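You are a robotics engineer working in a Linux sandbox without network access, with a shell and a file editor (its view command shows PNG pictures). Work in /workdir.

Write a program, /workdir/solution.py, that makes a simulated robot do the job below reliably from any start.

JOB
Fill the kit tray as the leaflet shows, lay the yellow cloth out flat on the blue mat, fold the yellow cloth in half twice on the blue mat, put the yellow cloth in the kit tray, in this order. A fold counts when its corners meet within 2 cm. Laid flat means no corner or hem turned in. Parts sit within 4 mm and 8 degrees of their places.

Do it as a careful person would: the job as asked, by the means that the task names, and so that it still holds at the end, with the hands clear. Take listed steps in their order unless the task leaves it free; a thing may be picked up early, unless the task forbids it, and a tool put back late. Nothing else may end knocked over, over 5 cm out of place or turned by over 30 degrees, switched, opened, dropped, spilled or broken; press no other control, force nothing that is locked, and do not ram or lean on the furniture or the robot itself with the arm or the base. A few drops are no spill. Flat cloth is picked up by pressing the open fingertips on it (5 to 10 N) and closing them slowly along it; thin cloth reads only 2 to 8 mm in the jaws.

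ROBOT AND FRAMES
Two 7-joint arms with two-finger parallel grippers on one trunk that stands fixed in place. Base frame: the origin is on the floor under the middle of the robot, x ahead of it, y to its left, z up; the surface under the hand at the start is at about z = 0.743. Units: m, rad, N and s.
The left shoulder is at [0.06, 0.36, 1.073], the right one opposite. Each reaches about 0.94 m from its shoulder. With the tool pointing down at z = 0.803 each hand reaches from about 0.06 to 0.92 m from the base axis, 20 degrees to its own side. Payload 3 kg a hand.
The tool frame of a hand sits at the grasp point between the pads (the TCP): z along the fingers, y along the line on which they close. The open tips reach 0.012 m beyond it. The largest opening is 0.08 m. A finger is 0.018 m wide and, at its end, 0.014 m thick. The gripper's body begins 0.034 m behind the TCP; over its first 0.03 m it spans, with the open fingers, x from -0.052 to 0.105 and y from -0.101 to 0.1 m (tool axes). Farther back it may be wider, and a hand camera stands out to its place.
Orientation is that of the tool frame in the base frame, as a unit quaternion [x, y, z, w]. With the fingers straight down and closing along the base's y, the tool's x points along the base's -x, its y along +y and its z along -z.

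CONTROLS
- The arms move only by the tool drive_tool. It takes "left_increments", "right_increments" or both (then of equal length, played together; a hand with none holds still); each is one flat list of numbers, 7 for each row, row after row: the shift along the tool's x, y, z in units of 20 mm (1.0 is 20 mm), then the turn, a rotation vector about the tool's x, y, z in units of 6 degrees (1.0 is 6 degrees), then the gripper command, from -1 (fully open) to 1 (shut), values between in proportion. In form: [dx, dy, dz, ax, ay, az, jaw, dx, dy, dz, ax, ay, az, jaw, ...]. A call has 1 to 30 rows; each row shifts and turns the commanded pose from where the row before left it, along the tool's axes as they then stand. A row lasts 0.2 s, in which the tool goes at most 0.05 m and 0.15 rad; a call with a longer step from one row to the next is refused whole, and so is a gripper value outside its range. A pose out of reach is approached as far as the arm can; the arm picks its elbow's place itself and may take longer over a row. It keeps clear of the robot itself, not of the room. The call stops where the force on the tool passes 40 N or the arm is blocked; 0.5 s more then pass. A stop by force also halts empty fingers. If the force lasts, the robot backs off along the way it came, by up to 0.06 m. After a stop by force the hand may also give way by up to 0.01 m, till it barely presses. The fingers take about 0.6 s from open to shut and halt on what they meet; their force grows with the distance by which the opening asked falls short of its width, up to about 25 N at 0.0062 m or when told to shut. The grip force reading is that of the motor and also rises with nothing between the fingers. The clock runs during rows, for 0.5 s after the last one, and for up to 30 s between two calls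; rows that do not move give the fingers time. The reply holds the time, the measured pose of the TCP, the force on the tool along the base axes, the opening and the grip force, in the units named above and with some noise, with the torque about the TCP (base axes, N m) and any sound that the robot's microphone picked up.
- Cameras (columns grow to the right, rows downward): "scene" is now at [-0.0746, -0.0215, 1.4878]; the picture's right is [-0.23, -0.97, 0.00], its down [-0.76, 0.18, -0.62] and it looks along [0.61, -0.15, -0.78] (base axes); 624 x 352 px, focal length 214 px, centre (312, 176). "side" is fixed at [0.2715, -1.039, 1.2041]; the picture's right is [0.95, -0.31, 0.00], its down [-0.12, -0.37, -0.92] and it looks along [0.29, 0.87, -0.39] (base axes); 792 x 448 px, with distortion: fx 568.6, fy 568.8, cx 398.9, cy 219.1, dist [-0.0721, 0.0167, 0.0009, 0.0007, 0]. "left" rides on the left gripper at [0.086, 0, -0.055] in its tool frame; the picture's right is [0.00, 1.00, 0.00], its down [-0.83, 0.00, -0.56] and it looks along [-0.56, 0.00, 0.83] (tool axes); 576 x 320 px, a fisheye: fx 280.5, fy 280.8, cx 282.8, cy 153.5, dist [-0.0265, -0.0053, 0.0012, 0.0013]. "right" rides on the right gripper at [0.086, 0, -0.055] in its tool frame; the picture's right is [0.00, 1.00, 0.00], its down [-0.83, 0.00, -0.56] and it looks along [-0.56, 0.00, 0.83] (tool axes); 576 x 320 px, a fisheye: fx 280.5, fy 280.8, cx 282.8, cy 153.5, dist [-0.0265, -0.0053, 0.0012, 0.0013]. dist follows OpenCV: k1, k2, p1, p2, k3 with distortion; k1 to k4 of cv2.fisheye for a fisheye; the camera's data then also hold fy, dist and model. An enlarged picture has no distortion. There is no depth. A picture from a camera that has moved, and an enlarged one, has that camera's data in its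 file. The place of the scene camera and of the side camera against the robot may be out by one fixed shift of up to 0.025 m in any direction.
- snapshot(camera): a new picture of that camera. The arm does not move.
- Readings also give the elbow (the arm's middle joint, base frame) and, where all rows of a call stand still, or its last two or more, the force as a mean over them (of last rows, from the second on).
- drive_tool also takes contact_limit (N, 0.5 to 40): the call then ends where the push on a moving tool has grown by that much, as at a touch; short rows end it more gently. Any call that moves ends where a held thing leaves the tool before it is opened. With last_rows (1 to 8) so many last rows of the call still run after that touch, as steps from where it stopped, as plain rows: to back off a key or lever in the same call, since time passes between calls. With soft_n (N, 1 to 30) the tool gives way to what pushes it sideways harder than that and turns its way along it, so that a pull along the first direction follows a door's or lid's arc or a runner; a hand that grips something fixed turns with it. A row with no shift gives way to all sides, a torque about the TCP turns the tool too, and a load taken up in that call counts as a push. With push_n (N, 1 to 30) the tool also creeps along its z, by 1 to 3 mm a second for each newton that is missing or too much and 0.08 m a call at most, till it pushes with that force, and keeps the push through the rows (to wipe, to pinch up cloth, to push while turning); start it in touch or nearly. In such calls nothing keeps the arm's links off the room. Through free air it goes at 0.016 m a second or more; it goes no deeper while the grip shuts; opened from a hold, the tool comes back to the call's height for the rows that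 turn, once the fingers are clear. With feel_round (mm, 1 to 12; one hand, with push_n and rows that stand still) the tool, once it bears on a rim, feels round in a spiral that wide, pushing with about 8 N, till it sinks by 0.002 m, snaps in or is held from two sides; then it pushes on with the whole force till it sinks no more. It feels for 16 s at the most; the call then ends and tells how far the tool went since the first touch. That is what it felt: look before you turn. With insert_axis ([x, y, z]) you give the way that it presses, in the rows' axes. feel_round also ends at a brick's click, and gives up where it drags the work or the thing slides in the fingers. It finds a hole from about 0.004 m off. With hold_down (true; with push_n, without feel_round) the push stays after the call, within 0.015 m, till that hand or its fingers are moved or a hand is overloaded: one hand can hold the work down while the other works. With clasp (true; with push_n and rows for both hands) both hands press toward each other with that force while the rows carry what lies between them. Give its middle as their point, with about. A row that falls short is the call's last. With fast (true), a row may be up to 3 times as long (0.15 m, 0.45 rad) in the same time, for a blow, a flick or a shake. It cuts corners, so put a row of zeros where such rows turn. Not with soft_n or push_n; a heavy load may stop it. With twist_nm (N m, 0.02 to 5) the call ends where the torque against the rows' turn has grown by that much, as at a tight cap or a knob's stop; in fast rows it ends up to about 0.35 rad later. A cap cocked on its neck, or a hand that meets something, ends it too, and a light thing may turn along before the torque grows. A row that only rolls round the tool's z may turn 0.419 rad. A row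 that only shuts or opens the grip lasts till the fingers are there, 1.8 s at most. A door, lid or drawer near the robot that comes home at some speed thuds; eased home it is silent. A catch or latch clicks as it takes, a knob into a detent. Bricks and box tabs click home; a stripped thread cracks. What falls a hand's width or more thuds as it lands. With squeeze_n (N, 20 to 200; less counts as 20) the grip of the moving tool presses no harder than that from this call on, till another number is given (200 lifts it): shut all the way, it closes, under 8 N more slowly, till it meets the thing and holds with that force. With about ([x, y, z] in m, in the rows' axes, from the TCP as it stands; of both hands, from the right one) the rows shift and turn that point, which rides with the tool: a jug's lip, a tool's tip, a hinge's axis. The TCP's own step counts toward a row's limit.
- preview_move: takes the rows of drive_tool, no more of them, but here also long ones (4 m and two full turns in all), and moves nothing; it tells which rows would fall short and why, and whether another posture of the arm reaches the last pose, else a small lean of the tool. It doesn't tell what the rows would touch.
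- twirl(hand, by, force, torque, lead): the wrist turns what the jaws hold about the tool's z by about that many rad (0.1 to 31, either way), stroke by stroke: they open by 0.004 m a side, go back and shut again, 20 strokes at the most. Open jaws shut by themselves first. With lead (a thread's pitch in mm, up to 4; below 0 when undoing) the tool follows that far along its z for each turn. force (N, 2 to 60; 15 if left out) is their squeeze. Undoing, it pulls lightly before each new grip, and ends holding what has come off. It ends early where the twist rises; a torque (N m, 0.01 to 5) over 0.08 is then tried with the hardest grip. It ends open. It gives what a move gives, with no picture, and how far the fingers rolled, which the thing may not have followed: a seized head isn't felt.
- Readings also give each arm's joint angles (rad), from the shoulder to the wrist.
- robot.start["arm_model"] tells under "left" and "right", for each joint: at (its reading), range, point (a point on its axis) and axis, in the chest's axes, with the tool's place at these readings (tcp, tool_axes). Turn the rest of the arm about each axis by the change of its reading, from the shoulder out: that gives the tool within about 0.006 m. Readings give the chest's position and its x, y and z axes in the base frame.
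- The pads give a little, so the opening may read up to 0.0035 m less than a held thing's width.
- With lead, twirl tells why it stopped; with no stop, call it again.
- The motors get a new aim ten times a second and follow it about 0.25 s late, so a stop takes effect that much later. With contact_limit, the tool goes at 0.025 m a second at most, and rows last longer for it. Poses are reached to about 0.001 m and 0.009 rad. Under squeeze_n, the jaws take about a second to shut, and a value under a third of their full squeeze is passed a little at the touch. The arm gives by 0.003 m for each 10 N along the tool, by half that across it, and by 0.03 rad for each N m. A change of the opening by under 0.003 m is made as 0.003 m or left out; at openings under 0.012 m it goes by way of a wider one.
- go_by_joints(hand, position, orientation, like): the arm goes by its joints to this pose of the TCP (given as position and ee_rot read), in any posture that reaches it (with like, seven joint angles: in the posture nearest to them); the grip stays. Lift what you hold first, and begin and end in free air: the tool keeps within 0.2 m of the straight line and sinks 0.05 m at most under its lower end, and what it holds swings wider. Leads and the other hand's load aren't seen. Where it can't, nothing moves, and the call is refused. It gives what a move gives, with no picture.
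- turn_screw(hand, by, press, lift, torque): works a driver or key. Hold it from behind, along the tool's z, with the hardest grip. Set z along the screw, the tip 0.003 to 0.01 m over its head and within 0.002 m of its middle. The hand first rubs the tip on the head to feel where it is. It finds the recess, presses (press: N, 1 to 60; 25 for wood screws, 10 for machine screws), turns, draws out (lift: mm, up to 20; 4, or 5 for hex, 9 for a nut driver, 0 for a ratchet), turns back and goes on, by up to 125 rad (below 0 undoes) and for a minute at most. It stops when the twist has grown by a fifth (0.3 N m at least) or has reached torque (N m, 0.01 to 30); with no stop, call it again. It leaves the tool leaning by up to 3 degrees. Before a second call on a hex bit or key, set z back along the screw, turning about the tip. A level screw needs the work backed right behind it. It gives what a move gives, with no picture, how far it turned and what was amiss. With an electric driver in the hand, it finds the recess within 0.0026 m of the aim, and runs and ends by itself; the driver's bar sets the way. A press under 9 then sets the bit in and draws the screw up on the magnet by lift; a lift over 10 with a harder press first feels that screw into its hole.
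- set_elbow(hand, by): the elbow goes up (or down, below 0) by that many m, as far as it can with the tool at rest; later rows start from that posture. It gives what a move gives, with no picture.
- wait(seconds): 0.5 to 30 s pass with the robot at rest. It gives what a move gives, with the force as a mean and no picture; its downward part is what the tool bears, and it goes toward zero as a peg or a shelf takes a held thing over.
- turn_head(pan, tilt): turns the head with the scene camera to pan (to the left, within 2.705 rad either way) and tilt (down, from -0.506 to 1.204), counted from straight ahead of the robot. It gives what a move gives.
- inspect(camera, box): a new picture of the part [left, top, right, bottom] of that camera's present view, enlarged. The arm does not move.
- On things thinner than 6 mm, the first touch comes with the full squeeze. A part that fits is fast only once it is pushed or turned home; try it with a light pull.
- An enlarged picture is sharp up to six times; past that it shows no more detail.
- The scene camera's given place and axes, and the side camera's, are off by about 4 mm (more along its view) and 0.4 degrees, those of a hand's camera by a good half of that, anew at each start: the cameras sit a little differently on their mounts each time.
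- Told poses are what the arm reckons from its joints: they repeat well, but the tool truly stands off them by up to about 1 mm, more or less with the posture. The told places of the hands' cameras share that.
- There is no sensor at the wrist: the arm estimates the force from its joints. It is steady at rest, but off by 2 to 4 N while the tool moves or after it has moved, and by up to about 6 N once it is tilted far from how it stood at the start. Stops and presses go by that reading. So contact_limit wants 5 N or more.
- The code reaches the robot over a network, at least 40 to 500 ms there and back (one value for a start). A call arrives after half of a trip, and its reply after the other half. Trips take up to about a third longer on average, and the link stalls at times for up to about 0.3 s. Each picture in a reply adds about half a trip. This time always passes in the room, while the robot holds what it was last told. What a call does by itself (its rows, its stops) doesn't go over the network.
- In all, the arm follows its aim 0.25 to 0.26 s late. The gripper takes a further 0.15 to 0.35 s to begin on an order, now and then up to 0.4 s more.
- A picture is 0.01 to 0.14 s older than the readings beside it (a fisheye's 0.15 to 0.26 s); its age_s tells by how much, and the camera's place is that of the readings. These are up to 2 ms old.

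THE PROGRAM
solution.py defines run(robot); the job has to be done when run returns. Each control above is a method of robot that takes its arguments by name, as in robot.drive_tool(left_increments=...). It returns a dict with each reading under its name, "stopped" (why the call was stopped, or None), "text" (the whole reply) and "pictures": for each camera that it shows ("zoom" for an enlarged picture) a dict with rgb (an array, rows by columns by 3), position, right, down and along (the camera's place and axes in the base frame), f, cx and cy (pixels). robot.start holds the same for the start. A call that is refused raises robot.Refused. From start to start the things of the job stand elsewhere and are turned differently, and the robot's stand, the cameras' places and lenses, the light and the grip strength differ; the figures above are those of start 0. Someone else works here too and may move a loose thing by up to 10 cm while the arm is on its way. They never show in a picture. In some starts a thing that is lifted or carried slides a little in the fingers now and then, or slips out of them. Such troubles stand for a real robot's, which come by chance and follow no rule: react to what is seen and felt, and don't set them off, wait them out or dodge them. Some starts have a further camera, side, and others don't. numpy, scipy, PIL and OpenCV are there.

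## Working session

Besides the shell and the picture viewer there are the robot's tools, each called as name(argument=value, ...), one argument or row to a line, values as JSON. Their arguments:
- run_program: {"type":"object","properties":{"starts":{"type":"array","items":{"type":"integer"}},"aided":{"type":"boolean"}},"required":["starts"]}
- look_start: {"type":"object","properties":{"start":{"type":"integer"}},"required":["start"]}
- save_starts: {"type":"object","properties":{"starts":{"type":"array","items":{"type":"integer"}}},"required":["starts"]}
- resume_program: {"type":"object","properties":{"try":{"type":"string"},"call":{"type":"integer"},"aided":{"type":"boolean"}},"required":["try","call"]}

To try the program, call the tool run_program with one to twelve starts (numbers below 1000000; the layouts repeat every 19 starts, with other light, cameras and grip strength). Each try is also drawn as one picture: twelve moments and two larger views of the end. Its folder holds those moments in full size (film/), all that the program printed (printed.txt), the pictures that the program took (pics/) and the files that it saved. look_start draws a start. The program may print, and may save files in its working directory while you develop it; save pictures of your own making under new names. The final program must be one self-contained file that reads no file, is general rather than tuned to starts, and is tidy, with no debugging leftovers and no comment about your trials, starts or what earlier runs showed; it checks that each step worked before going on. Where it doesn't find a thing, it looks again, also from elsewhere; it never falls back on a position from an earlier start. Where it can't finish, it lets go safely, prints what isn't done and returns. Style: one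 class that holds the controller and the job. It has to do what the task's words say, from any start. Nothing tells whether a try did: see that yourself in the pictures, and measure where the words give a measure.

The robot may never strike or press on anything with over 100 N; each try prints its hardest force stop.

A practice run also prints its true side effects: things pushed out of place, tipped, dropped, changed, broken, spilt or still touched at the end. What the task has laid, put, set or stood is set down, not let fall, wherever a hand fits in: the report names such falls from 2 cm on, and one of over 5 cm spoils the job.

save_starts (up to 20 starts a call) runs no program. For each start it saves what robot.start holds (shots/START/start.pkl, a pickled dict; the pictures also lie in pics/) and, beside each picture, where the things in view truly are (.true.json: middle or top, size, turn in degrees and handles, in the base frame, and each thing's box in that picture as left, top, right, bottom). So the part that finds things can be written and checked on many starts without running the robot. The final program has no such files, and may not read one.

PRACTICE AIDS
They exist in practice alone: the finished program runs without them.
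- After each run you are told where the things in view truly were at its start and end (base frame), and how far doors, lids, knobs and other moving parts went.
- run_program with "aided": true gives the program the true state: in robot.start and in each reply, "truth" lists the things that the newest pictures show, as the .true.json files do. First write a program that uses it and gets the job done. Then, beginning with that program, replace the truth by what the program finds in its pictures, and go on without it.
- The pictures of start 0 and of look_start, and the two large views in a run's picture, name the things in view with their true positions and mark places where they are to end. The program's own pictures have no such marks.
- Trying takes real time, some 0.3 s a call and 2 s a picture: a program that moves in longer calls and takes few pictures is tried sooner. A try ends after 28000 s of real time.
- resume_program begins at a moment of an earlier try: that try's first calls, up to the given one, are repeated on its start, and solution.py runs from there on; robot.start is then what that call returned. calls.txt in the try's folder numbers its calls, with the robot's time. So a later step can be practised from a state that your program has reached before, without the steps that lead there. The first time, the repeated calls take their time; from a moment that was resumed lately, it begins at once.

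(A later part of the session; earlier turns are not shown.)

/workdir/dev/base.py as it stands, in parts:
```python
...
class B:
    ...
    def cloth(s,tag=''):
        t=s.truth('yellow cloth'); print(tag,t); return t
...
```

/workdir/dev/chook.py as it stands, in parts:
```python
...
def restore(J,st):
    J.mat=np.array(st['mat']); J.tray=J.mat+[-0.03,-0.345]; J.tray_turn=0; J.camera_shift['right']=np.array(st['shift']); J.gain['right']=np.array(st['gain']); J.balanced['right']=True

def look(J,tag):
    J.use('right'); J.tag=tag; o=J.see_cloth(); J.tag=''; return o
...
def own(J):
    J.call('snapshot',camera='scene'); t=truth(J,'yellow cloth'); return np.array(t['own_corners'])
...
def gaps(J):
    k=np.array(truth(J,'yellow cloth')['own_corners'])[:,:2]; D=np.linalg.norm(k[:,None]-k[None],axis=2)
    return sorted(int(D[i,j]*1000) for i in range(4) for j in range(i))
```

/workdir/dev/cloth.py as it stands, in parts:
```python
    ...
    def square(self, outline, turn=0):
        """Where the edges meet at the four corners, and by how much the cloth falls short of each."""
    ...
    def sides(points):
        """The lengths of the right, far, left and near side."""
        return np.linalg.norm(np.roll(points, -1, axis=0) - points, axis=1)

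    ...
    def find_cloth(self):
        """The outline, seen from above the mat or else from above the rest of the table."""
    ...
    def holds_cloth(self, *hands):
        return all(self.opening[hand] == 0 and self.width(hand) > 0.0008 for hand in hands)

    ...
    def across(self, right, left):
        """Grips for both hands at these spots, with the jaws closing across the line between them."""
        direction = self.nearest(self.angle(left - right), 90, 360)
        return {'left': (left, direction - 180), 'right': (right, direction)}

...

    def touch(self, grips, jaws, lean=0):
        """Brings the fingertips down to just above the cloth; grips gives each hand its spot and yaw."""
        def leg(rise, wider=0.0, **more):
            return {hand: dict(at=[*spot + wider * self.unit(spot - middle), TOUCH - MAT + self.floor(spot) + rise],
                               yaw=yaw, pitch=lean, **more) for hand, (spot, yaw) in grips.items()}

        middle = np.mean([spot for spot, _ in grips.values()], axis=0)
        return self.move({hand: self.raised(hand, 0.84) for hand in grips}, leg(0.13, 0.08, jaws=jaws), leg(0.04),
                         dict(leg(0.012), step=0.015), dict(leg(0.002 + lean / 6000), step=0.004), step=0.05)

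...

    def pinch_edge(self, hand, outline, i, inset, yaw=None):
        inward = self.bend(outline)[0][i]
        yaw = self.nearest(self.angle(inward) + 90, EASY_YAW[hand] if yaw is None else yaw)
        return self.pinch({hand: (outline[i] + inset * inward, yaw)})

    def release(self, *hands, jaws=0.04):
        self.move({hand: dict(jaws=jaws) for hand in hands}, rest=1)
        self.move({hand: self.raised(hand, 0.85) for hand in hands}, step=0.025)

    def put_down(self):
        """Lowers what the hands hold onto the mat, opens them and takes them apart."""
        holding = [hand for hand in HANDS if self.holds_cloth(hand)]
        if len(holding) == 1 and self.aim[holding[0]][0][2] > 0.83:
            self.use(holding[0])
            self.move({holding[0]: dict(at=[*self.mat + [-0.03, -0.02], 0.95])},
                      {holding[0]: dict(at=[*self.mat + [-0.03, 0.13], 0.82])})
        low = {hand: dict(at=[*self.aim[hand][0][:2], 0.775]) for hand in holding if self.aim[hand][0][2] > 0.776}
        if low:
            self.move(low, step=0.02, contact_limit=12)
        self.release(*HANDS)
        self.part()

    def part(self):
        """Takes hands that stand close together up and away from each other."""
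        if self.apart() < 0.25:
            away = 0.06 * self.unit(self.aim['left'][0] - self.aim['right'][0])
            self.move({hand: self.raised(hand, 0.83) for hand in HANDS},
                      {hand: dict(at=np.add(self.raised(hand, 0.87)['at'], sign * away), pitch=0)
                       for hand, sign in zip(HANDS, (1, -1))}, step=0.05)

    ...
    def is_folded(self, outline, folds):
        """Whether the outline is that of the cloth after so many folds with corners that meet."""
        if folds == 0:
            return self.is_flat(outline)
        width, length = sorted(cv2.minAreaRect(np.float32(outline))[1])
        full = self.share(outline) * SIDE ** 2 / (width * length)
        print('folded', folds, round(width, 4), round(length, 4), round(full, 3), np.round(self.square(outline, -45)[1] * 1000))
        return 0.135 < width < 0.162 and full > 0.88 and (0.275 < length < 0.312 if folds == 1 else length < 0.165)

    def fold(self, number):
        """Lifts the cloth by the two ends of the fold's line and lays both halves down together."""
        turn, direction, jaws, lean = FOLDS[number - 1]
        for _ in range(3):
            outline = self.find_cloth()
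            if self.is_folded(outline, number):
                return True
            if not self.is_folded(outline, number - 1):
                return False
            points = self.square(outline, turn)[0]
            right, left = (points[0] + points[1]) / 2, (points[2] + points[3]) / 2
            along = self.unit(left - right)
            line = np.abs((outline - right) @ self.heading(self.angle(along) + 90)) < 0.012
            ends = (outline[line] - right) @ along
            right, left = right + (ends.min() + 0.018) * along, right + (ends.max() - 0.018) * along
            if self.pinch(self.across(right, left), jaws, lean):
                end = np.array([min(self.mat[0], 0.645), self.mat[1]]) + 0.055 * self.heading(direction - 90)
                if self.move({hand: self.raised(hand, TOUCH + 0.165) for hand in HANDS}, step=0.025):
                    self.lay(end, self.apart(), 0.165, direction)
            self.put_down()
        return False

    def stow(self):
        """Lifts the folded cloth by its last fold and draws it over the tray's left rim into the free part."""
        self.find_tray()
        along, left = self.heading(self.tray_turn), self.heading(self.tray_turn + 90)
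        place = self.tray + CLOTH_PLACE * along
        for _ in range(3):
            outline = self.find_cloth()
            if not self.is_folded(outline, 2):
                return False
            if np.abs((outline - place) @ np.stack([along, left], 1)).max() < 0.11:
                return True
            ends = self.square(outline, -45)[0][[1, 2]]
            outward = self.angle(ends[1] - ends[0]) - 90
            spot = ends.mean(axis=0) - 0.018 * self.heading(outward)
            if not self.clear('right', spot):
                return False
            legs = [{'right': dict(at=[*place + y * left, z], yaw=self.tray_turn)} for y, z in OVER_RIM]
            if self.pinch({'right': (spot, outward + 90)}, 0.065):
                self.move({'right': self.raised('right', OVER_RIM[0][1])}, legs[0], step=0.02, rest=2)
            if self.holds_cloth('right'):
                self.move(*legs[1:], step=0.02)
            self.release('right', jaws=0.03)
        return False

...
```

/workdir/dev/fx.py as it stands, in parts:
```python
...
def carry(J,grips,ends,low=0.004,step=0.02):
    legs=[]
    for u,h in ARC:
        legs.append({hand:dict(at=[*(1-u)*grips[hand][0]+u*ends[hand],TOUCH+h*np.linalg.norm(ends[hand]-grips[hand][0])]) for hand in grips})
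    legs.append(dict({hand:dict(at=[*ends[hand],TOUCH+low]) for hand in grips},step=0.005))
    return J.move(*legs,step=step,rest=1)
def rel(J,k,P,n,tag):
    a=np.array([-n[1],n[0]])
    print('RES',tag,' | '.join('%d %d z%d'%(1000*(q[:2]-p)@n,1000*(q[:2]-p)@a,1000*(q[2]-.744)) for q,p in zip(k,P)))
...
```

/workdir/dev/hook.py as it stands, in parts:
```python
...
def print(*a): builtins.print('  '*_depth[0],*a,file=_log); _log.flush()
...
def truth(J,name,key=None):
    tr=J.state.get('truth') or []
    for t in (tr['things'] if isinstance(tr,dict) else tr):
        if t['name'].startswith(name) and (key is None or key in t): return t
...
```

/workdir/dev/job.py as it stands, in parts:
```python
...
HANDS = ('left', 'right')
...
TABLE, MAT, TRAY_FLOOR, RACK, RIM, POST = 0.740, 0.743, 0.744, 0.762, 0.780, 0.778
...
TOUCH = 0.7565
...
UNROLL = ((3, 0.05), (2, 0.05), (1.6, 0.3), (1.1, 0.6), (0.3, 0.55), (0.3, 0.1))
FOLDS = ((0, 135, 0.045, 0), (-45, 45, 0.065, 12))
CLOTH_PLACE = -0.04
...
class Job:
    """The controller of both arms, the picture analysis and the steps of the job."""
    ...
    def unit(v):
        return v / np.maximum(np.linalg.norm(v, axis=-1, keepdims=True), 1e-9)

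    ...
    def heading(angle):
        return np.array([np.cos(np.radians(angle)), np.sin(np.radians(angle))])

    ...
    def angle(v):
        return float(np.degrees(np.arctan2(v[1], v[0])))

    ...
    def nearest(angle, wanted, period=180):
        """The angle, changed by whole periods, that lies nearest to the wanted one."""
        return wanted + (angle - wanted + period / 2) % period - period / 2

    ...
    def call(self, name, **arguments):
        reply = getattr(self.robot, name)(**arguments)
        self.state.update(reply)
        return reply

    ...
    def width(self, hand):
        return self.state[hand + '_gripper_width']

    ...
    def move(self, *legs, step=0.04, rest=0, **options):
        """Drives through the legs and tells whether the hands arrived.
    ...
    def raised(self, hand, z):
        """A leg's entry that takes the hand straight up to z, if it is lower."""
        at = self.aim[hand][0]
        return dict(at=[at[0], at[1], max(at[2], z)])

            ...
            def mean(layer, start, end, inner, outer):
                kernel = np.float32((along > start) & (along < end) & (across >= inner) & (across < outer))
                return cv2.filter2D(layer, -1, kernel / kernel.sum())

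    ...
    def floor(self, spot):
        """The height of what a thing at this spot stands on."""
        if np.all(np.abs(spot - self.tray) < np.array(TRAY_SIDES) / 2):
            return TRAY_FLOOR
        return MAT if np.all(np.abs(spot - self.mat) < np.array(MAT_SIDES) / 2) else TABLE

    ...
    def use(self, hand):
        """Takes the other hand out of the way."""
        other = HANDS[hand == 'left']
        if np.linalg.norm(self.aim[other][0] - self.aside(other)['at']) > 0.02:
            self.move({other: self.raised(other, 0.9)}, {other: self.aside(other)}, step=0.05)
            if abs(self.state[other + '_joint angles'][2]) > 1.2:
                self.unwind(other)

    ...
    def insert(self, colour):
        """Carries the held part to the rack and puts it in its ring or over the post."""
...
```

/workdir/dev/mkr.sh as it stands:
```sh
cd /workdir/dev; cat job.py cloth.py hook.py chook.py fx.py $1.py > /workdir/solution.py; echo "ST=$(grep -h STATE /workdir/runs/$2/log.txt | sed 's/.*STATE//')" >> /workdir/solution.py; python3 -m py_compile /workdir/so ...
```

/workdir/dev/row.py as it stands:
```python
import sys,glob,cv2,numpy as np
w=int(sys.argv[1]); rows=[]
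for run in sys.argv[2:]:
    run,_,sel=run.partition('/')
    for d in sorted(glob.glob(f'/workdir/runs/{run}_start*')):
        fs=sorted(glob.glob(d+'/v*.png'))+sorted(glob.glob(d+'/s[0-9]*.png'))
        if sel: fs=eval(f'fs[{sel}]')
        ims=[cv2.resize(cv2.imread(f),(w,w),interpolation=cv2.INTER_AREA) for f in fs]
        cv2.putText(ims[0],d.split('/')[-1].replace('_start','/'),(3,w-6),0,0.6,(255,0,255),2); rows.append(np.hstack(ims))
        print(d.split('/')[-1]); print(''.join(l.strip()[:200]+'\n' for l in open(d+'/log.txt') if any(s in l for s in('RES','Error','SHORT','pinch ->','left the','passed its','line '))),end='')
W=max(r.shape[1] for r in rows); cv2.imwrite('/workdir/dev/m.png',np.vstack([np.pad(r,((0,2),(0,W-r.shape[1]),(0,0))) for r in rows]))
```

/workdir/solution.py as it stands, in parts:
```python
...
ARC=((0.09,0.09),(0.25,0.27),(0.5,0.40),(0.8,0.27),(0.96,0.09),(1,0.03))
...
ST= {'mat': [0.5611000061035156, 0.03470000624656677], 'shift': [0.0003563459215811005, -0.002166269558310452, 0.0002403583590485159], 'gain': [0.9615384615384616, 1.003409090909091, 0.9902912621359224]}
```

```bash
cd /workdir; cat >> dev/fx.py <<'E'
def handcam(J,h,tag):
    im=np.ascontiguousarray(J.call('inspect',camera=h,box=[203,150,363,310])['pictures']['zoom']['rgb'][...,::-1]); im=cv2.resize(im,(300,300))
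    cv2.putText(im,tag,(5,24),0,0.7,(0,0,255),2); J.ns+=1; cv2.imwrite(f's{J.ns:02d}.png',im)
def trypinch(J,h,c,n,a,deep,along,jaws,tilt,follow,tag,force=8):
    """c corner, n into the cloth, a along the hem"""
    J.use(h); p=c+deep*n+along*a; yaw=J.nearest(J.angle(-a),-180 if h=='left' else 180,360); sg=np.sign(J.heading(yaw+90)@n)
    s=p-n*jaws/2*follow if follow else p-n*jaws/2
    z=TOUCH+0.002+np.tan(np.radians(tilt))*(jaws/2+0.012)
    J.move({h:J.raised(h,0.84)},{h:dict(at=[*p-n*jaws/2,0.82],yaw=yaw,pitch=0,roll=sg*tilt,jaws=jaws)},dict({h:dict(at=[*p-n*jaws/2,z+0.01])},step=0.015),dict({h:dict(at=[*p-n*jaws/2,z])},step=0.004),step=0.05)
    J.move({h:{},'rows':5},push_n=force); handcam(J,h,tag)
    e=p-n*jaws/2*(1-follow)
    J.move({h:{},'rows':1},{h:dict(at=[*e,J.aim[h][0][2]],jaws=0.0),'rows':6},rest=3,push_n=force); handcam(J,h,'%.1f'%(1000*J.width(h)))
    J.move({h:dict(at=[*e+0.03*n,TOUCH+0.035])},step=0.01); handcam(J,h,'up'); k=own(J); k=k[np.argsort(np.linalg.norm(k[:,:2]-c,axis=1))[:2]]
    rel(J,k,[e+0.03*n]*2,n,f'{tag} w{J.width(h)}')
    J.move({h:dict(at=[*p,TOUCH+0.006])},step=0.01); J.release(h); J.release(h)
E
cat > dev/d3.py <<'E'
def dev(J):
    restore(J,ST); o=look(J,'0'); P=J.square(o)[0]
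    n=J.unit(P[1]+P[0]-P[2]-P[3]); a=np.array([n[1],-n[0]])
    trypinch(J,'left',P[2],n,a,0.030,0.03,0.05,6,1,'t6')
    trypinch(J,'right',P[1],-n,a,0.030,0.025,0.05,0,0,'t0 still')
    look(J,'e')
E
sh dev/mkr.sh d3 032_start9
```

```text
(no output)
```

resume_program(
  try="040_start9",
  call=107,
  aided=true,
)

```text
start 9: the program ran to its end; ended at 428 s after 34 calls; force stops 0; side effects: none; picture: runs/041_start9/film.png
truly, at the start (base frame, m): green service fuse middle [0.479, 0.261, 0.765], turned -166.0 degrees; red service fuse middle [0.541, 0.485, 0.765], turned -65.0 degrees; blue service fuse middle [0.476, 0.374, 0.765], turned -56.0 degrees; yellow service fuse middle [0.426, 0.331, 0.765], turned 90.0 degrees; purple tape roll middle [0.379, 0.45, 0.749], turned 112.0 degrees; yellow cloth middle [0.679, 0.313, 0.76], its own corners [[0.693, 0.427, 0.741], [0.664, 0.343, 0.741], [0.627, 0.194, 0.744], [0.613, 0.242, 0.741]], 22% lying open; blue mat top [0.56, 0.03, 0.743], turned -90.0 degrees; kit tray top [0.49, -0.315, 0.744], turned -90.0 degrees; kit tray middle [0.53, -0.315, 0.76], turned -90.0 degrees
truly, at the end (base frame, m): green service fuse middle [0.562, 0.675, 0.765], turned 117.0 degrees; red service fuse middle [0.506, 0.673, 0.765], turned -168.0 degrees; blue service fuse middle [0.444, 0.674, 0.765], turned -147.0 degrees; yellow service fuse middle [0.384, 0.675, 0.765], turned 6.0 degrees; purple tape roll middle [0.392, 0.401, 0.749], turned 100.0 degrees; yellow cloth middle [0.641, 0.038, 0.747], its own corners [[0.695, -0.109, 0.749], [0.706, -0.1, 0.747], [0.723, 0.127, 0.744], [0.706, 0.137, 0.769]], 46% lying open; blue mat top [0.56, 0.03, 0.743], turned -90.0 degrees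; kit tray top [0.49, -0.315, 0.744], turned -90.0 degrees; service kit leaflet middle [0.908, -0.243, 0.873], turned -87.0 degrees; kit tray middle [0.53, -0.315, 0.76], turned -90.0 degrees
```

```bash
cd /workdir; python3 dev/row.py 240 041; grep '~' runs/041_start9/log.txt
```

```text
041_start9
RES t6 w0.0013 -5 31 z0 | 10 20 z38
SHORT {right:{at:(0.6812,-0.1028,0.7585)},step:0.004} [0.4788, 0.4384, 1.1204] [0.6248, -0.1887, 0.8833]
SHORT {right:{at:(0.683,-0.07288,0.7915)}} [0.4787, 0.4384, 1.1204] [0.6782, -0.0862, 0.8044]
RES t0 still w0.0 -25 -24 z3 | -35 -14 z5
SHORT {right:{at:(0.6827,-0.07787,0.7625)}} [0.4787, 0.4384, 1.1204] [0.6803, -0.0821, 0.7845]
SHORT {right:{at:[0.4995, 0.0547, 1.1644],yaw:0,pitch:-20.33,roll:0,jaws:0.08}} [0.4788, 0.4382, 1.1204] [0.6787, -0.0822, 0.9011]
 ~ 6 {'push_n': 8}  l[0.6926, 0.1785, 0.7591] F[-2.6, 2.6, 6.8] w0.051
 ~ 8 {'push_n': 8}  l[0.6904, 0.1518, 0.7572] F[-1.0, 1.9, 6.7] w0.0073
 ~ 21 {'push_n': 8}  r[0.6256, -0.1888, 0.8603] F[0.9, -1.6, 0.2] w0.0498
 ~ 23 {'push_n': 8}  r[0.6592, -0.1356, 0.8564] F[0.2, -1.1, 0.2] w0.0163
```

View /workdir/dev/m.png

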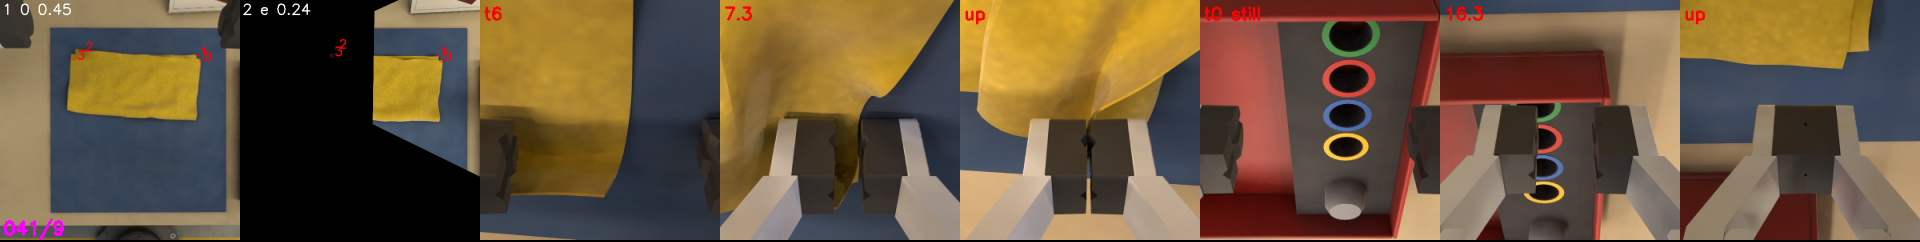

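```bash
cd /workdir; cat >> dev/fx.py <<'E'
def bite(J,grips,n,jaws,tilt=0,follow=1,lean=0,force=9,rows=5):
    """grips: where the inner finger's face stands; n: into the cloth"""
    mid=np.mean([p for p,_ in grips.values()],axis=0); lift=np.tan(np.radians(tilt))*(jaws/2+0.012)+lean/6000
    def leg(rise,wider=0,**m): return {h:dict(at=[*p-n*jaws/2+wider*J.unit(p-mid),TOUCH+rise+lift],yaw=y,pitch=lean,roll=tilt*np.sign(J.heading(y+90)@n),**m) for h,(p,y) in grips.items()}
    if not J.move({h:J.raised(h,0.84) for h in grips},leg(0.13,0.08,jaws=jaws),leg(0.04),dict(leg(0.012),step=0.015),dict(leg(0.002),step=0.004),step=0.05): return False
    J.move({**{h:{} for h in grips},'rows':5},{**{h:dict(at=[*p-n*jaws/2*(1-follow),J.aim[h][0][2]],jaws=0.0) for h,(p,y) in grips.items()},'rows':rows},rest=6,push_n=force)
    print('pinch ->',[J.width(h) for h in grips]); return J.holds_cloth(*grips)
def fold2(J,o,way,deep,short,jaws,tilt,follow,side=0.016,cams=True,lean=6):
    P=J.square(o,-45)[0]; print('RES P',np.round(P,3).tolist())
    (r0,l0),(r1,l1)=((P[0],P[1]),(P[3],P[2]))[::way] if 0 else ((P[0],P[1]),(P[3],P[2]))[::way]
    if np.linalg.norm(r0-l0)>0.2: raise ValueError
    a=J.unit(l0-r0); n=J.unit(r1+l1-r0-l0); b=J.unit(l1-r1)
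    g=J.across(r0+deep*n+side*a,l0+deep*n-side*a); w=np.linalg.norm(g['left'][0]-g['right'][0])
    ends={'right':r1+side*b-short*n}; ends['left']=ends['right']+w*b
    k0=own(J); mv=np.argsort(np.linalg.norm(k0[:,:2]-r0,axis=1)); mv=[*sorted(mv[:2],key=lambda i:k0[i,2]),*sorted(mv[2:],key=lambda i:k0[i,2])]
    rel(J,k0[mv],[r0,r0,r1,r1],n,'before')
    if not bite(J,g,n,jaws,tilt,follow,lean): return
    if cams: handcam(J,'right','r'); handcam(J,'left','l')
    k=own(J); rel(J,k[mv],[g['right'][0]]*2+[r1,r1],n,'pinched')
    carry(J,g,ends)
    if cams: handcam(J,'right','r down')
    k=own(J); rel(J,k[mv],[ends['right']]*2+[r1,r1],n,'down')
    J.release(*HANDS,jaws=0.035); J.part()
    k=own(J); rel(J,k[mv],[r1]*4,n,'free'); print('RES gaps',gaps(J),'c',J.ncall)
E
cat > dev/d3.py <<'E'
def dev(J):
    restore(J,ST); o=look(J,'0')
    fold2(J,o,-1,0.036,0.026,0.055,2.5,1); look(J,'e')
E
sh dev/mkr.sh d3 032_start9; python3 - <<'E'
import pickle,numpy as np,sys
sys.path.insert(0,'/workdir'); 
import glob
print(sorted(glob.glob('/workdir/runs/034_start9/o*.pkl')))
src=open('/workdir/dev/job.py').read()+open('/workdir/dev/cloth.py').read(); exec(src)
J=Job.__new__(Job); d=pickle.load(open('/workdir/runs/034_start9/o01.pkl','rb')); print(J.square(d['outline'],-45)[0].round(3), d['truth'])
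E
```

```text
['/workdir/runs/034_start9/o01.pkl', '/workdir/runs/034_start9/o02.pkl']
[[ 0.408  0.095]
 [ 0.617 -0.111]
 [ 0.719 -0.002]
 [ 0.514  0.202]] {'name': 'yellow cloth', 'centre': [0.559, 0.039, 0.747], 'corners': [[0.413, 0.089, 0.746], [0.617, -0.114, 0.751], [0.714, -0.007, 0.753], [0.509, 0.193, 0.755]], 'top_z': 0.761, 'own_corners': [[0.617, -0.114, 0.751], [0.616, -0.108, 0.749], [0.427, 0.081, 0.755], [0.413, 0.089, 0.746]], 'lies_open': 0.5}
```

```bash
cd /workdir; python3 - <<'E'
s=open('dev/fx.py').read()
s=s.replace("((P[0],P[1]),(P[3],P[2]))[::way] if 0 else ((P[0],P[1]),(P[3],P[2]))[::way]","((P[0],P[3]),(P[1],P[2]))[::way]")
open('dev/fx.py','w').write(s)
E
sh dev/mkr.sh d3 032_start9
```

```text
(no output)
```

resume_program(
  try="033_start9",
  call=110,
  aided=true,
)

```text
start 9: the program ran to its end; ended at 413 s after 18 calls; force stops 0; side effects: none; picture: runs/042_start9/film.png
truly, at the start (base frame, m): green service fuse middle [0.479, 0.261, 0.765], turned -166.0 degrees; red service fuse middle [0.541, 0.485, 0.765], turned -65.0 degrees; blue service fuse middle [0.476, 0.374, 0.765], turned -56.0 degrees; yellow service fuse middle [0.426, 0.331, 0.765], turned 90.0 degrees; purple tape roll middle [0.379, 0.45, 0.749], turned 112.0 degrees; yellow cloth middle [0.679, 0.313, 0.76], its own corners [[0.693, 0.427, 0.741], [0.664, 0.343, 0.741], [0.627, 0.194, 0.744], [0.613, 0.242, 0.741]], 22% lying open; blue mat top [0.56, 0.03, 0.743], turned -90.0 degrees; kit tray top [0.49, -0.315, 0.744], turned -90.0 degrees; kit tray middle [0.53, -0.315, 0.76], turned -90.0 degrees
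truly, at the end (base frame, m): green service fuse middle [0.562, 0.675, 0.765], turned 117.0 degrees; red service fuse middle [0.506, 0.673, 0.765], turned -168.0 degrees; blue service fuse middle [0.444, 0.674, 0.765], turned -147.0 degrees; yellow service fuse middle [0.384, 0.675, 0.765], turned 6.0 degrees; purple tape roll middle [0.392, 0.401, 0.749], turned 100.0 degrees; yellow cloth middle [0.501, 0.096, 0.749], its own corners [[0.456, 0.061, 0.762], [0.435, 0.073, 0.76], [0.429, 0.078, 0.745], [0.407, 0.088, 0.744]], 24% lying open; blue mat top [0.56, 0.03, 0.743], turned -90.0 degrees; kit tray top [0.49, -0.315, 0.744], turned -90.0 degrees
```

```bash
cd /workdir; python3 dev/row.py 300 042; grep '~' runs/042_start9/log.txt
```

```text
042_start9
RES P [[0.40700000524520874, 0.09399999678134918], [0.6169999837875366, -0.11100000143051147], [0.718999981880188, -0.0020000000949949026], [0.5139999985694885, 0.20100000500679016]]
RES before 3 -1 z5 | -1 2 z7 | -7 0 z2 | -23 -4 z11
pinch -> [0.0025, 0.0022]
RES pinched 0 5 z10 | 0 -1 z19 | -21 4 z1 | -36 0 z11
RES down 0 8 z12 | 0 1 z21 | -2 4 z0 | -24 -4 z0
RES free -34 -4 z16 | -57 -10 z18 | -4 4 z0 | -26 -3 z1
RES gaps [7, 24, 24, 31, 31, 55] c 15
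 ~ 5 {'push_n': 9}  l[0.6821, 0.0095, 0.7576] F[0.6, -0.9, 7.9] w0.0025 r[0.6048, -0.073, 0.7575] F[0.9, -1.2, 9.1] w0.0022
```

View /workdir/dev/m.png

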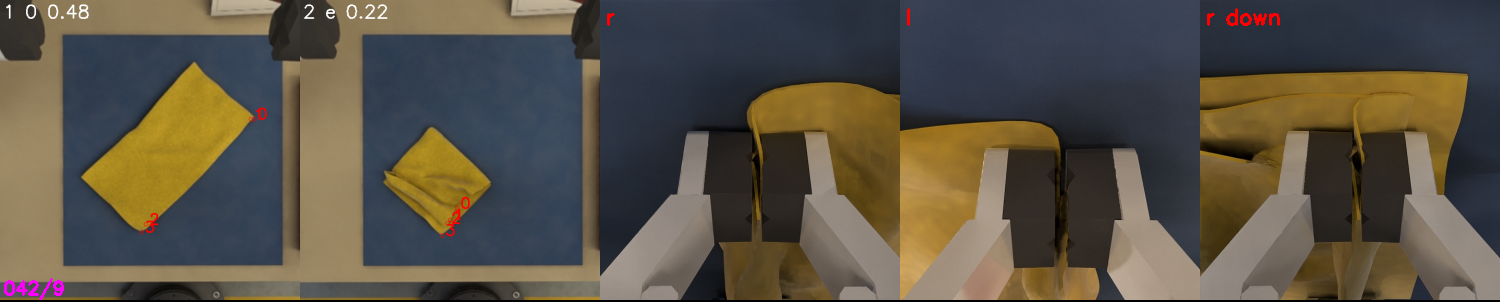

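```bash
cd /workdir; cat >> dev/fx.py <<'E'
def land(J,ends,n,low,sweep,jaws=0.036):
    L=lambda d,z,**k:{h:dict(at=[*p+d*n,TOUCH+z],**k) for h,p in ends.items()}
    J.move(dict(L(0.004,low,jaws=jaws),rows=1),dict(L(jaws/2,low),rows=3),dict(L(jaws/2+sweep,low),step=0.006))
    J.move({**{h:{} for h in ends},'rows':6},push_n=5)
    J.move({h:J.raised(h,0.85) for h in ends},step=0.025)
def fold2(J,o,way,deep,short,jaws,tilt,follow,side=0.016,cams=True,lean=6,one=None,low=0.008,sweep=0.022):
    P=J.square(o,-45)[0]
    (r0,l0),(r1,l1)=((P[0],P[3]),(P[1],P[2]))[::way]
    a=J.unit(l0-r0); n=J.unit(r1+l1-r0-l0); b=J.unit(l1-r1)
    if one: side=one; lean=0
    g=J.across(r0+deep*n+side*a,l0+deep*n-0.016*a); w=np.linalg.norm(g['left'][0]-g['right'][0])
    ends={'right':r1+side*b-short*n}; ends['left']=ends['right']+w*b
    if one: del g['left'],ends['left']
    k0=own(J); mv=np.argsort(np.linalg.norm(k0[:,:2]-r0,axis=1)); mv=[*sorted(mv[:2],key=lambda i:k0[i,2]),*sorted(mv[2:],key=lambda i:k0[i,2])]
    rel(J,k0[mv],[r0,r0,r1,r1],n,'before')
    if not bite(J,g,n,jaws,tilt,follow,lean): return
    if cams: handcam(J,'right','r')
    k=own(J); rel(J,k[mv],[g['right'][0]]*2+[r1,r1],n,'pinched')
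    carry(J,g,ends,low)
    if cams: handcam(J,'right','r down')
    k=own(J); rel(J,k[mv],[ends['right']]*2+[r1,r1],n,'down')
    land(J,ends,n,low,sweep); J.part()
    k=own(J); rel(J,k[mv],[r1]*4,n,'free'); print('RES gaps',gaps(J),'c',J.ncall)
E
cat > dev/d3.py <<'E'
def dev(J):
    restore(J,ST); o=look(J,'0')
    fold2(J,o,-1,0.036,0.024,0.055,2.5,1); look(J,'e')
E
sh dev/mkr.sh d3 032_start9
```

```text
(no output)
```

resume_program(
  try="033_start9",
  call=110,
  aided=true,
)

```text
start 9: the program ran to its end; ended at 415 s after 18 calls; force stops 0; side effects: none; picture: runs/043_start9/film.png
truly, at the start (base frame, m): green service fuse middle [0.479, 0.261, 0.765], turned -166.0 degrees; red service fuse middle [0.541, 0.485, 0.765], turned -65.0 degrees; blue service fuse middle [0.476, 0.374, 0.765], turned -56.0 degrees; yellow service fuse middle [0.426, 0.331, 0.765], turned 90.0 degrees; purple tape roll middle [0.379, 0.45, 0.749], turned 112.0 degrees; yellow cloth middle [0.679, 0.313, 0.76], its own corners [[0.693, 0.427, 0.741], [0.664, 0.343, 0.741], [0.627, 0.194, 0.744], [0.613, 0.242, 0.741]], 22% lying open; blue mat top [0.56, 0.03, 0.743], turned -90.0 degrees; kit tray top [0.49, -0.315, 0.744], turned -90.0 degrees; kit tray middle [0.53, -0.315, 0.76], turned -90.0 degrees
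truly, at the end (base frame, m): green service fuse middle [0.562, 0.675, 0.765], turned 117.0 degrees; red service fuse middle [0.506, 0.673, 0.765], turned -168.0 degrees; blue service fuse middle [0.444, 0.674, 0.765], turned -147.0 degrees; yellow service fuse middle [0.384, 0.675, 0.765], turned 6.0 degrees; purple tape roll middle [0.392, 0.401, 0.749], turned 100.0 degrees; yellow cloth middle [0.503, 0.106, 0.748], its own corners [[0.397, 0.104, 0.744], [0.568, 0.101, 0.764], [0.425, 0.079, 0.745], [0.401, 0.085, 0.744]], 26% lying open; blue mat top [0.56, 0.03, 0.743], turned -90.0 degrees; kit tray top [0.49, -0.315, 0.744], turned -90.0 degrees
```

```bash
cd /workdir; cat > dev/d3.py <<'E'
def dev(J):
    restore(J,ST); o=look(J,'0')
    fold2(J,o,-1,0.036,0.024,0.055,2.5,1,one=0.065); look(J,'e')
E
sh dev/mkr.sh d3 032_start9
```

```text
(no output)
```

resume_program(
  try="033_start9",
  call=110,
  aided=true,
)

```text
start 9: the program ran to its end; ended at 406 s after 16 calls; force stops 0; side effects: none; picture: runs/044_start9/film.png
truly, at the start (base frame, m): green service fuse middle [0.479, 0.261, 0.765], turned -166.0 degrees; red service fuse middle [0.541, 0.485, 0.765], turned -65.0 degrees; blue service fuse middle [0.476, 0.374, 0.765], turned -56.0 degrees; yellow service fuse middle [0.426, 0.331, 0.765], turned 90.0 degrees; purple tape roll middle [0.379, 0.45, 0.749], turned 112.0 degrees; yellow cloth middle [0.679, 0.313, 0.76], its own corners [[0.693, 0.427, 0.741], [0.664, 0.343, 0.741], [0.627, 0.194, 0.744], [0.613, 0.242, 0.741]], 22% lying open; blue mat top [0.56, 0.03, 0.743], turned -90.0 degrees; kit tray top [0.49, -0.315, 0.744], turned -90.0 degrees; kit tray middle [0.53, -0.315, 0.76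], turned -90.0 degrees
truly, at the end (base frame, m): green service fuse middle [0.562, 0.675, 0.765], turned 117.0 degrees; red service fuse middle [0.506, 0.673, 0.765], turned -168.0 degrees; blue service fuse middle [0.444, 0.674, 0.765], turned -147.0 degrees; yellow service fuse middle [0.384, 0.675, 0.765], turned 6.0 degrees; purple tape roll middle [0.392, 0.401, 0.749], turned 100.0 degrees; yellow cloth middle [0.499, 0.101, 0.748], its own corners [[0.397, 0.103, 0.744], [0.408, 0.106, 0.755], [0.409, 0.094, 0.744], [0.407, 0.088, 0.744]], 27% lying open; blue mat top [0.56, 0.03, 0.743], turned -90.0 degrees; kit tray top [0.49, -0.315, 0.744], turned -90.0 degrees
```

```bash
cd /workdir; python3 dev/row.py 300 043 044
```

```text
043_start9
RES before 3 -1 z5 | -1 2 z7 | -7 0 z2 | -23 -4 z11
pinch -> [0.0025, 0.0047]
RES pinched -5 -8 z0 | 0 10 z26 | -16 1 z2 | -31 -2 z12
RES down -98 -85 z27 | -1 13 z28 | -6 9 z0 | -26 0 z0
RES free -109 -117 z20 | 14 0 z0 | -1 11 z0 | -23 -1 z1
RES gaps [19, 24, 37, 144, 167, 171] c 15
044_start9
RES before 3 -1 z5 | -1 2 z7 | -7 0 z2 | -23 -4 z11
pinch -> [0.0047]
RES pinched -28 35 z7 | -31 48 z27 | -14 0 z2 | -28 -2 z12
RES down -28 24 z22 | -10 57 z34 | -4 4 z4 | -1 -1 z5
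RES free 7 -8 z11 | 13 1 z0 | -4 4 z0 | -1 0 z0
RES gaps [6, 11, 12, 14, 18, 18] c 14
```

View /workdir/dev/m.png

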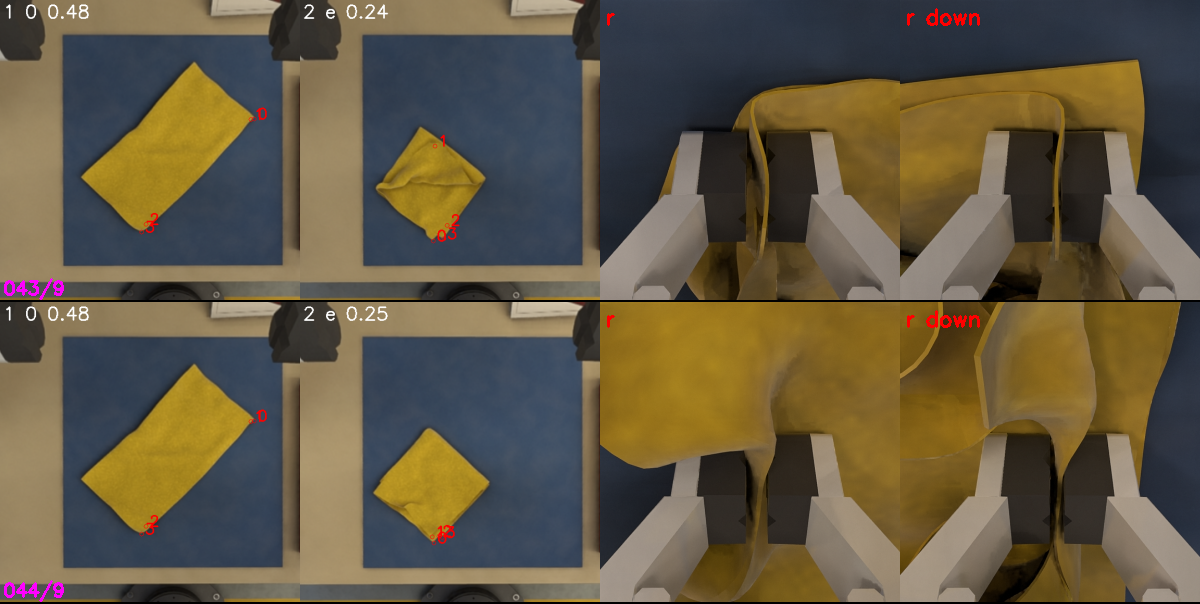

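```bash
cd /workdir; cp dev/cloth.py dev/cloth_old2.py; python3 - <<'E'
s=open('dev/cloth.py').read()
old=s[s.index('    def touch('):s.index('    def pinch_edge(')]
new='''    def touch(self, grips, jaws, high=(0, 0), tilt=0):
        """Brings the fingertips down to just above the cloth.

        grips gives each hand its spot and yaw; the finger that stands toward high is lifted by the tilt.
        """
        def leg(rise, wider=0.0):
            return {hand: dict(at=[*spot + wider * self.unit(spot - middle), TOUCH - MAT + self.floor(spot) + rise],
                               yaw=yaw, pitch=0, roll=tilt * self.heading(yaw + 90) @ high, jaws=jaws)
                    for hand, (spot, yaw) in grips.items()}

        middle = np.mean([spot for spot, _ in grips.values()], axis=0)
        return self.move({hand: self.raised(hand, 0.84) for hand in grips}, leg(0.13, 0.08), leg(0.04),
                         dict(leg(0.012), step=0.015), dict(leg(0.002 + 0.0007 * tilt), step=0.004), step=0.05)

    def pinch(self, grips, jaws=0.045):
        """Presses open fingertips on the cloth and closes them slowly along it."""
        if not self.touch(grips, jaws):
            return False
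        self.move({**{hand: {} for hand in grips}, 'rows': 5}, {**{hand: dict(jaws=0.0) for hand in grips}, 'rows': 4},
                  rest=3, push_n=9)
        self.move({hand: self.raised(hand, TOUCH + 0.03) for hand in grips}, step=0.015)
        return self.holds_cloth(*grips)

    def bite(self, grips, inward, layers):
        """Holds the cloth down with one finger at each spot and pushes its hem up against that one with the other."""
        jaws = BITE + 0.016
        if not self.touch({hand: (spot - inward * jaws / 2, yaw) for hand, (spot, yaw) in grips.items()},
                          jaws, inward, TILT[layers]):
            return False
        shut = {hand: dict(at=[*spot, self.aim[hand][0][2]], jaws=0.0) for hand, (spot, _) in grips.items()}
        self.move({**{hand: {} for hand in grips}, 'rows': 5}, dict(shut, rows=6), rest=5, push_n=9)
        return self.holds_cloth(*grips)

    def land(self, hands, forward, layers):
        """Opens the jaws and strokes the upright hem forward and down with the rear finger."""
        spots = {hand: self.aim[hand][0][:2] for hand in hands}

        def leg(ahead, **jaws):
            return {hand: dict(at=[*spot + ahead * forward, TOUCH + 0.002 * layers], **jaws) for hand, spot in spots.items()}

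        self.move(leg(0), dict(leg(0.004, jaws=0.036), rows=1), dict(leg(0.018), rows=3), leg(0.04), step=0.006)
        self.move({**{hand: {} for hand in hands}, 'rows': 6}, push_n=5)
        self.move({hand: self.raised(hand, 0.85) for hand in hands}, step=0.025)

'''
s=s.replace(old,new)
old=s[s.index('    def fold(self'):s.index('    def stow(')]
new='''    def fold_over(self, grips, targets, layers):
        """Takes the cloth by a hem at the grips, carries it over in an arc and lays it down at the targets."""
        forward = self.unit(sum(targets[hand] - grips[hand][0] for hand in grips))
        if not self.bite(grips, forward, layers):
            return
        legs = [{hand: dict(at=[*spot + share * (targets[hand] - spot),
                                TOUCH + 0.004 * layers + rise * np.linalg.norm(targets[hand] - spot)], roll=0)
                 for hand, (spot, _) in grips.items()} for share, rise in ARC]
        if self.move(*legs, step=0.02, rest=1) and self.holds_cloth(*grips):
            self.land(grips, forward, 2 * layers)

    def first_fold(self, outline):
        """Lays the far hem on the near one with both hands."""
        near_right, far_right, far_left, near_left = self.square(outline)[0]
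        along, back = self.unit(far_left - far_right), self.unit(near_right + near_left - far_right - far_left)
        right, left = far_right + 0.02 * along + BITE * back, far_left - 0.02 * along + BITE * back
        middle = (near_right + near_left) / 2 - HEM * back
        half = self.unit(near_left - near_right) * np.linalg.norm(left - right) / 2
        self.fold_over(self.across(right, left), {'right': middle - half, 'left': middle + half}, 1)

    def second_fold(self, outline):
        """Lays the right end on the left one with the right hand."""
        near_right, far_right, far_left, near_left = self.square(outline)[0]
        along = self.unit(far_right - near_right)
        forward = self.unit(near_left + far_left - near_right - far_right)
        self.fold_over({'right': (near_right + 0.065 * along + BITE * forward, self.angle(along))},
                       {'right': near_left + 0.065 * self.unit(far_left - near_left) - HEM * forward}, 2)

    def fold(self, number):
        for _ in range(3):
            outline = self.find_cloth()
            if self.is_folded(outline, number):
                return True
            if not self.is_folded(outline, number - 1):
                return False
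            (self.first_fold, self.second_fold)[number - 1](outline)
            self.put_down()
        return False

'''
s=s.replace(old,new)
s=s.replace("np.round(self.square(outline, -45)[1] * 1000))","np.round(self.square(outline)[1] * 1000), np.round(self.sides(self.square(outline)[0]) * 1000))")
s=s.replace("ends = self.square(outline, -45)[0][[1, 2]]","ends = self.square(outline)[0][[0, 1]]")
s=s.replace('''        self.release(*HANDS)
        self.part()''','''        if holding or min(self.aim[hand][0][2] for hand in HANDS) < 0.84:
            self.release(*HANDS)
        self.part()''')
open('dev/cloth.py','w').write(s)
s=open('dev/job.py').read()
s=s.replace("FOLDS = ((0, 135, 0.045, 0), (-45, 45, 0.065, 12))","BITE, HEM, TILT = 0.036, 0.028, {1: 1.2, 2: 3.0}\nARC = ((0.09, 0.08), (0.25, 0.25), (0.5, 0.38), (0.8, 0.25), (0.96, 0.07), (1, 0.01))")
open('dev/job.py','w').write(s)
E
cat > dev/fx.py <<'E'
def rel(J,k,P,n,tag):
    a=np.array([-n[1],n[0]])
    print('RES',tag,' | '.join('%d %d z%d'%(1000*(q[:2]-p)@n,1000*(q[:2]-p)@a,1000*(q[2]-.744)) for q,p in zip(k,P)))
def handcam(J,h,tag):
    im=np.ascontiguousarray(J.call('inspect',camera=h,box=[163,70,403,310])['pictures']['zoom']['rgb'][...,::-1]); im=cv2.resize(im,(300,300))
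    cv2.putText(im,tag,(5,24),0,0.7,(0,0,255),2); J.ns+=1; cv2.imwrite(f's{J.ns:02d}.png',im)
_fo,_bi,_la=Job.fold_over,Job.bite,Job.land
Job.cams=False; Job.F=None
def fold_over(J,grips,targets,layers):
    k=np.array(truth(J,'yellow cloth')['own_corners']); n=J.unit(sum(targets[h]-grips[h][0] for h in grips)); a=np.array([-n[1],n[0]])
    o=np.argsort(k[:,:2]@n); key=(lambda i:k[i,1]) if layers==1 else (lambda i:k[i,2]); o=[*sorted(o[:2],key=key),*sorted(o[2:],key=key)]
    hs=['right','left' if layers==1 else 'right']; J.F=(o,n,[grips[h][0] for h in hs],[targets[h] for h in hs],layers)
    rel(J,k[o],J.F[2]+J.F[3],n,f'F{layers} before'); _fo(J,grips,targets,layers); rel(J,own(J)[o],J.F[3]*2,n,'   free'); J.F=None
def bite(J,grips,*a):
    r=_bi(J,grips,*a); print('pinch ->',r,[J.width(h) for h in grips])
    if J.cams: handcam(J,'right','bite')
    if J.F: rel(J,own(J)[J.F[0]],J.F[2]+J.F[3],J.F[1],'   bitten')
    return r
def land(J,*a):
    if J.cams: handcam(J,'right','down')
    if J.F: rel(J,own(J)[J.F[0]],J.F[3]*2,J.F[1],'   down')
    return _la(J,*a)
Job.fold_over,Job.bite,Job.land=fold_over,bite,land
E
cat > dev/d3.py <<'E'
def dev(J):
    restore(J,ST); o=look(J,'0'); J.cams=True
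    J.first_fold(o); J.put_down(); o=look(J,'f1'); print('RES',J.is_folded(o,1),gaps(J),J.ncall)
    J.second_fold(o); J.put_down(); o=look(J,'f2'); print('RES',J.is_folded(o,2),gaps(J),J.ncall)
E
sed -i "s/for s in('RES',/for s in('RES','folded','missing',/" dev/row.py
sh dev/mkr.sh d3 032_start9
```

```text
(no output)
```

resume_program(
  try="032_start9",
  call=97,
  aided=true,
)

```text
start 9: the program ran to its end; ended at 401 s after 30 calls; force stops 0; side effects: none; picture: runs/045_start9/film.png
truly, at the start (base frame, m): green service fuse middle [0.479, 0.261, 0.765], turned -166.0 degrees; red service fuse middle [0.541, 0.485, 0.765], turned -65.0 degrees; blue service fuse middle [0.476, 0.374, 0.765], turned -56.0 degrees; yellow service fuse middle [0.426, 0.331, 0.765], turned 90.0 degrees; purple tape roll middle [0.379, 0.45, 0.749], turned 112.0 degrees; yellow cloth middle [0.679, 0.313, 0.76], its own corners [[0.693, 0.427, 0.741], [0.664, 0.343, 0.741], [0.627, 0.194, 0.744], [0.613, 0.242, 0.741]], 22% lying open; blue mat top [0.56, 0.03, 0.743], turned -90.0 degrees; kit tray top [0.49, -0.315, 0.744], turned -90.0 degrees; kit tray middle [0.53, -0.315, 0.76], turned -90.0 degrees
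truly, at the end (base frame, m): green service fuse middle [0.562, 0.675, 0.765], turned 117.0 degrees; red service fuse middle [0.506, 0.673, 0.765], turned -168.0 degrees; blue service fuse middle [0.444, 0.674, 0.765], turned -147.0 degrees; yellow service fuse middle [0.384, 0.675, 0.765], turned 6.0 degrees; purple tape roll middle [0.392, 0.401, 0.749], turned 100.0 degrees; yellow cloth middle [0.487, 0.147, 0.747], its own corners [[0.428, 0.221, 0.763], [0.419, 0.222, 0.756], [0.417, 0.216, 0.749], [0.418, 0.213, 0.744]], 26% lying open; blue mat top [0.56, 0.03, 0.743], turned -90.0 degrees; kit tray top [0.49, -0.315, 0.744], turned -90.0 degrees
```

```bash
cd /workdir; python3 dev/row.py 260 045
```

```text
045_start9
RES F1 before -34 17 z12 | -37 -2 z0 | 29 31 z1 | 31 -20 z0
pinch -> True [0.0115, 0.002]
RES    bitten -2 -8 z24 | -5 4 z10 | 26 32 z0 | 27 -20 z0
RES    down 2 -7 z25 | 0 6 z12 | 31 30 z2 | 30 -21 z0
RES    free 39 19 z2 | 43 10 z11 | 31 31 z0 | 42 -20 z0
folded 1 0.1503 0.2962 0.925 [ 5. -0. -5.  7.] [146. 285. 141. 295.]
RES True [14, 31, 249, 262, 280, 293] 17
RES F2 before -41 58 z0 | -28 66 z2 | 25 66 z0 | -5 68 z11
pinch -> True [0.0043]
RES    bitten -28 41 z0 | -23 56 z5 | 25 66 z0 | -4 68 z11
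RES    down -24 50 z4 | -25 58 z17 | 27 66 z0 | 0 67 z9
RES    free 42 56 z19 | 42 65 z12 | 33 66 z0 | 36 67 z5
folded 2 0.1491 0.1533 0.939 [ 2.  4. -2.  8.] [148. 145. 145. 151.]
RES True [3, 6, 9, 9, 12, 12] 30
```

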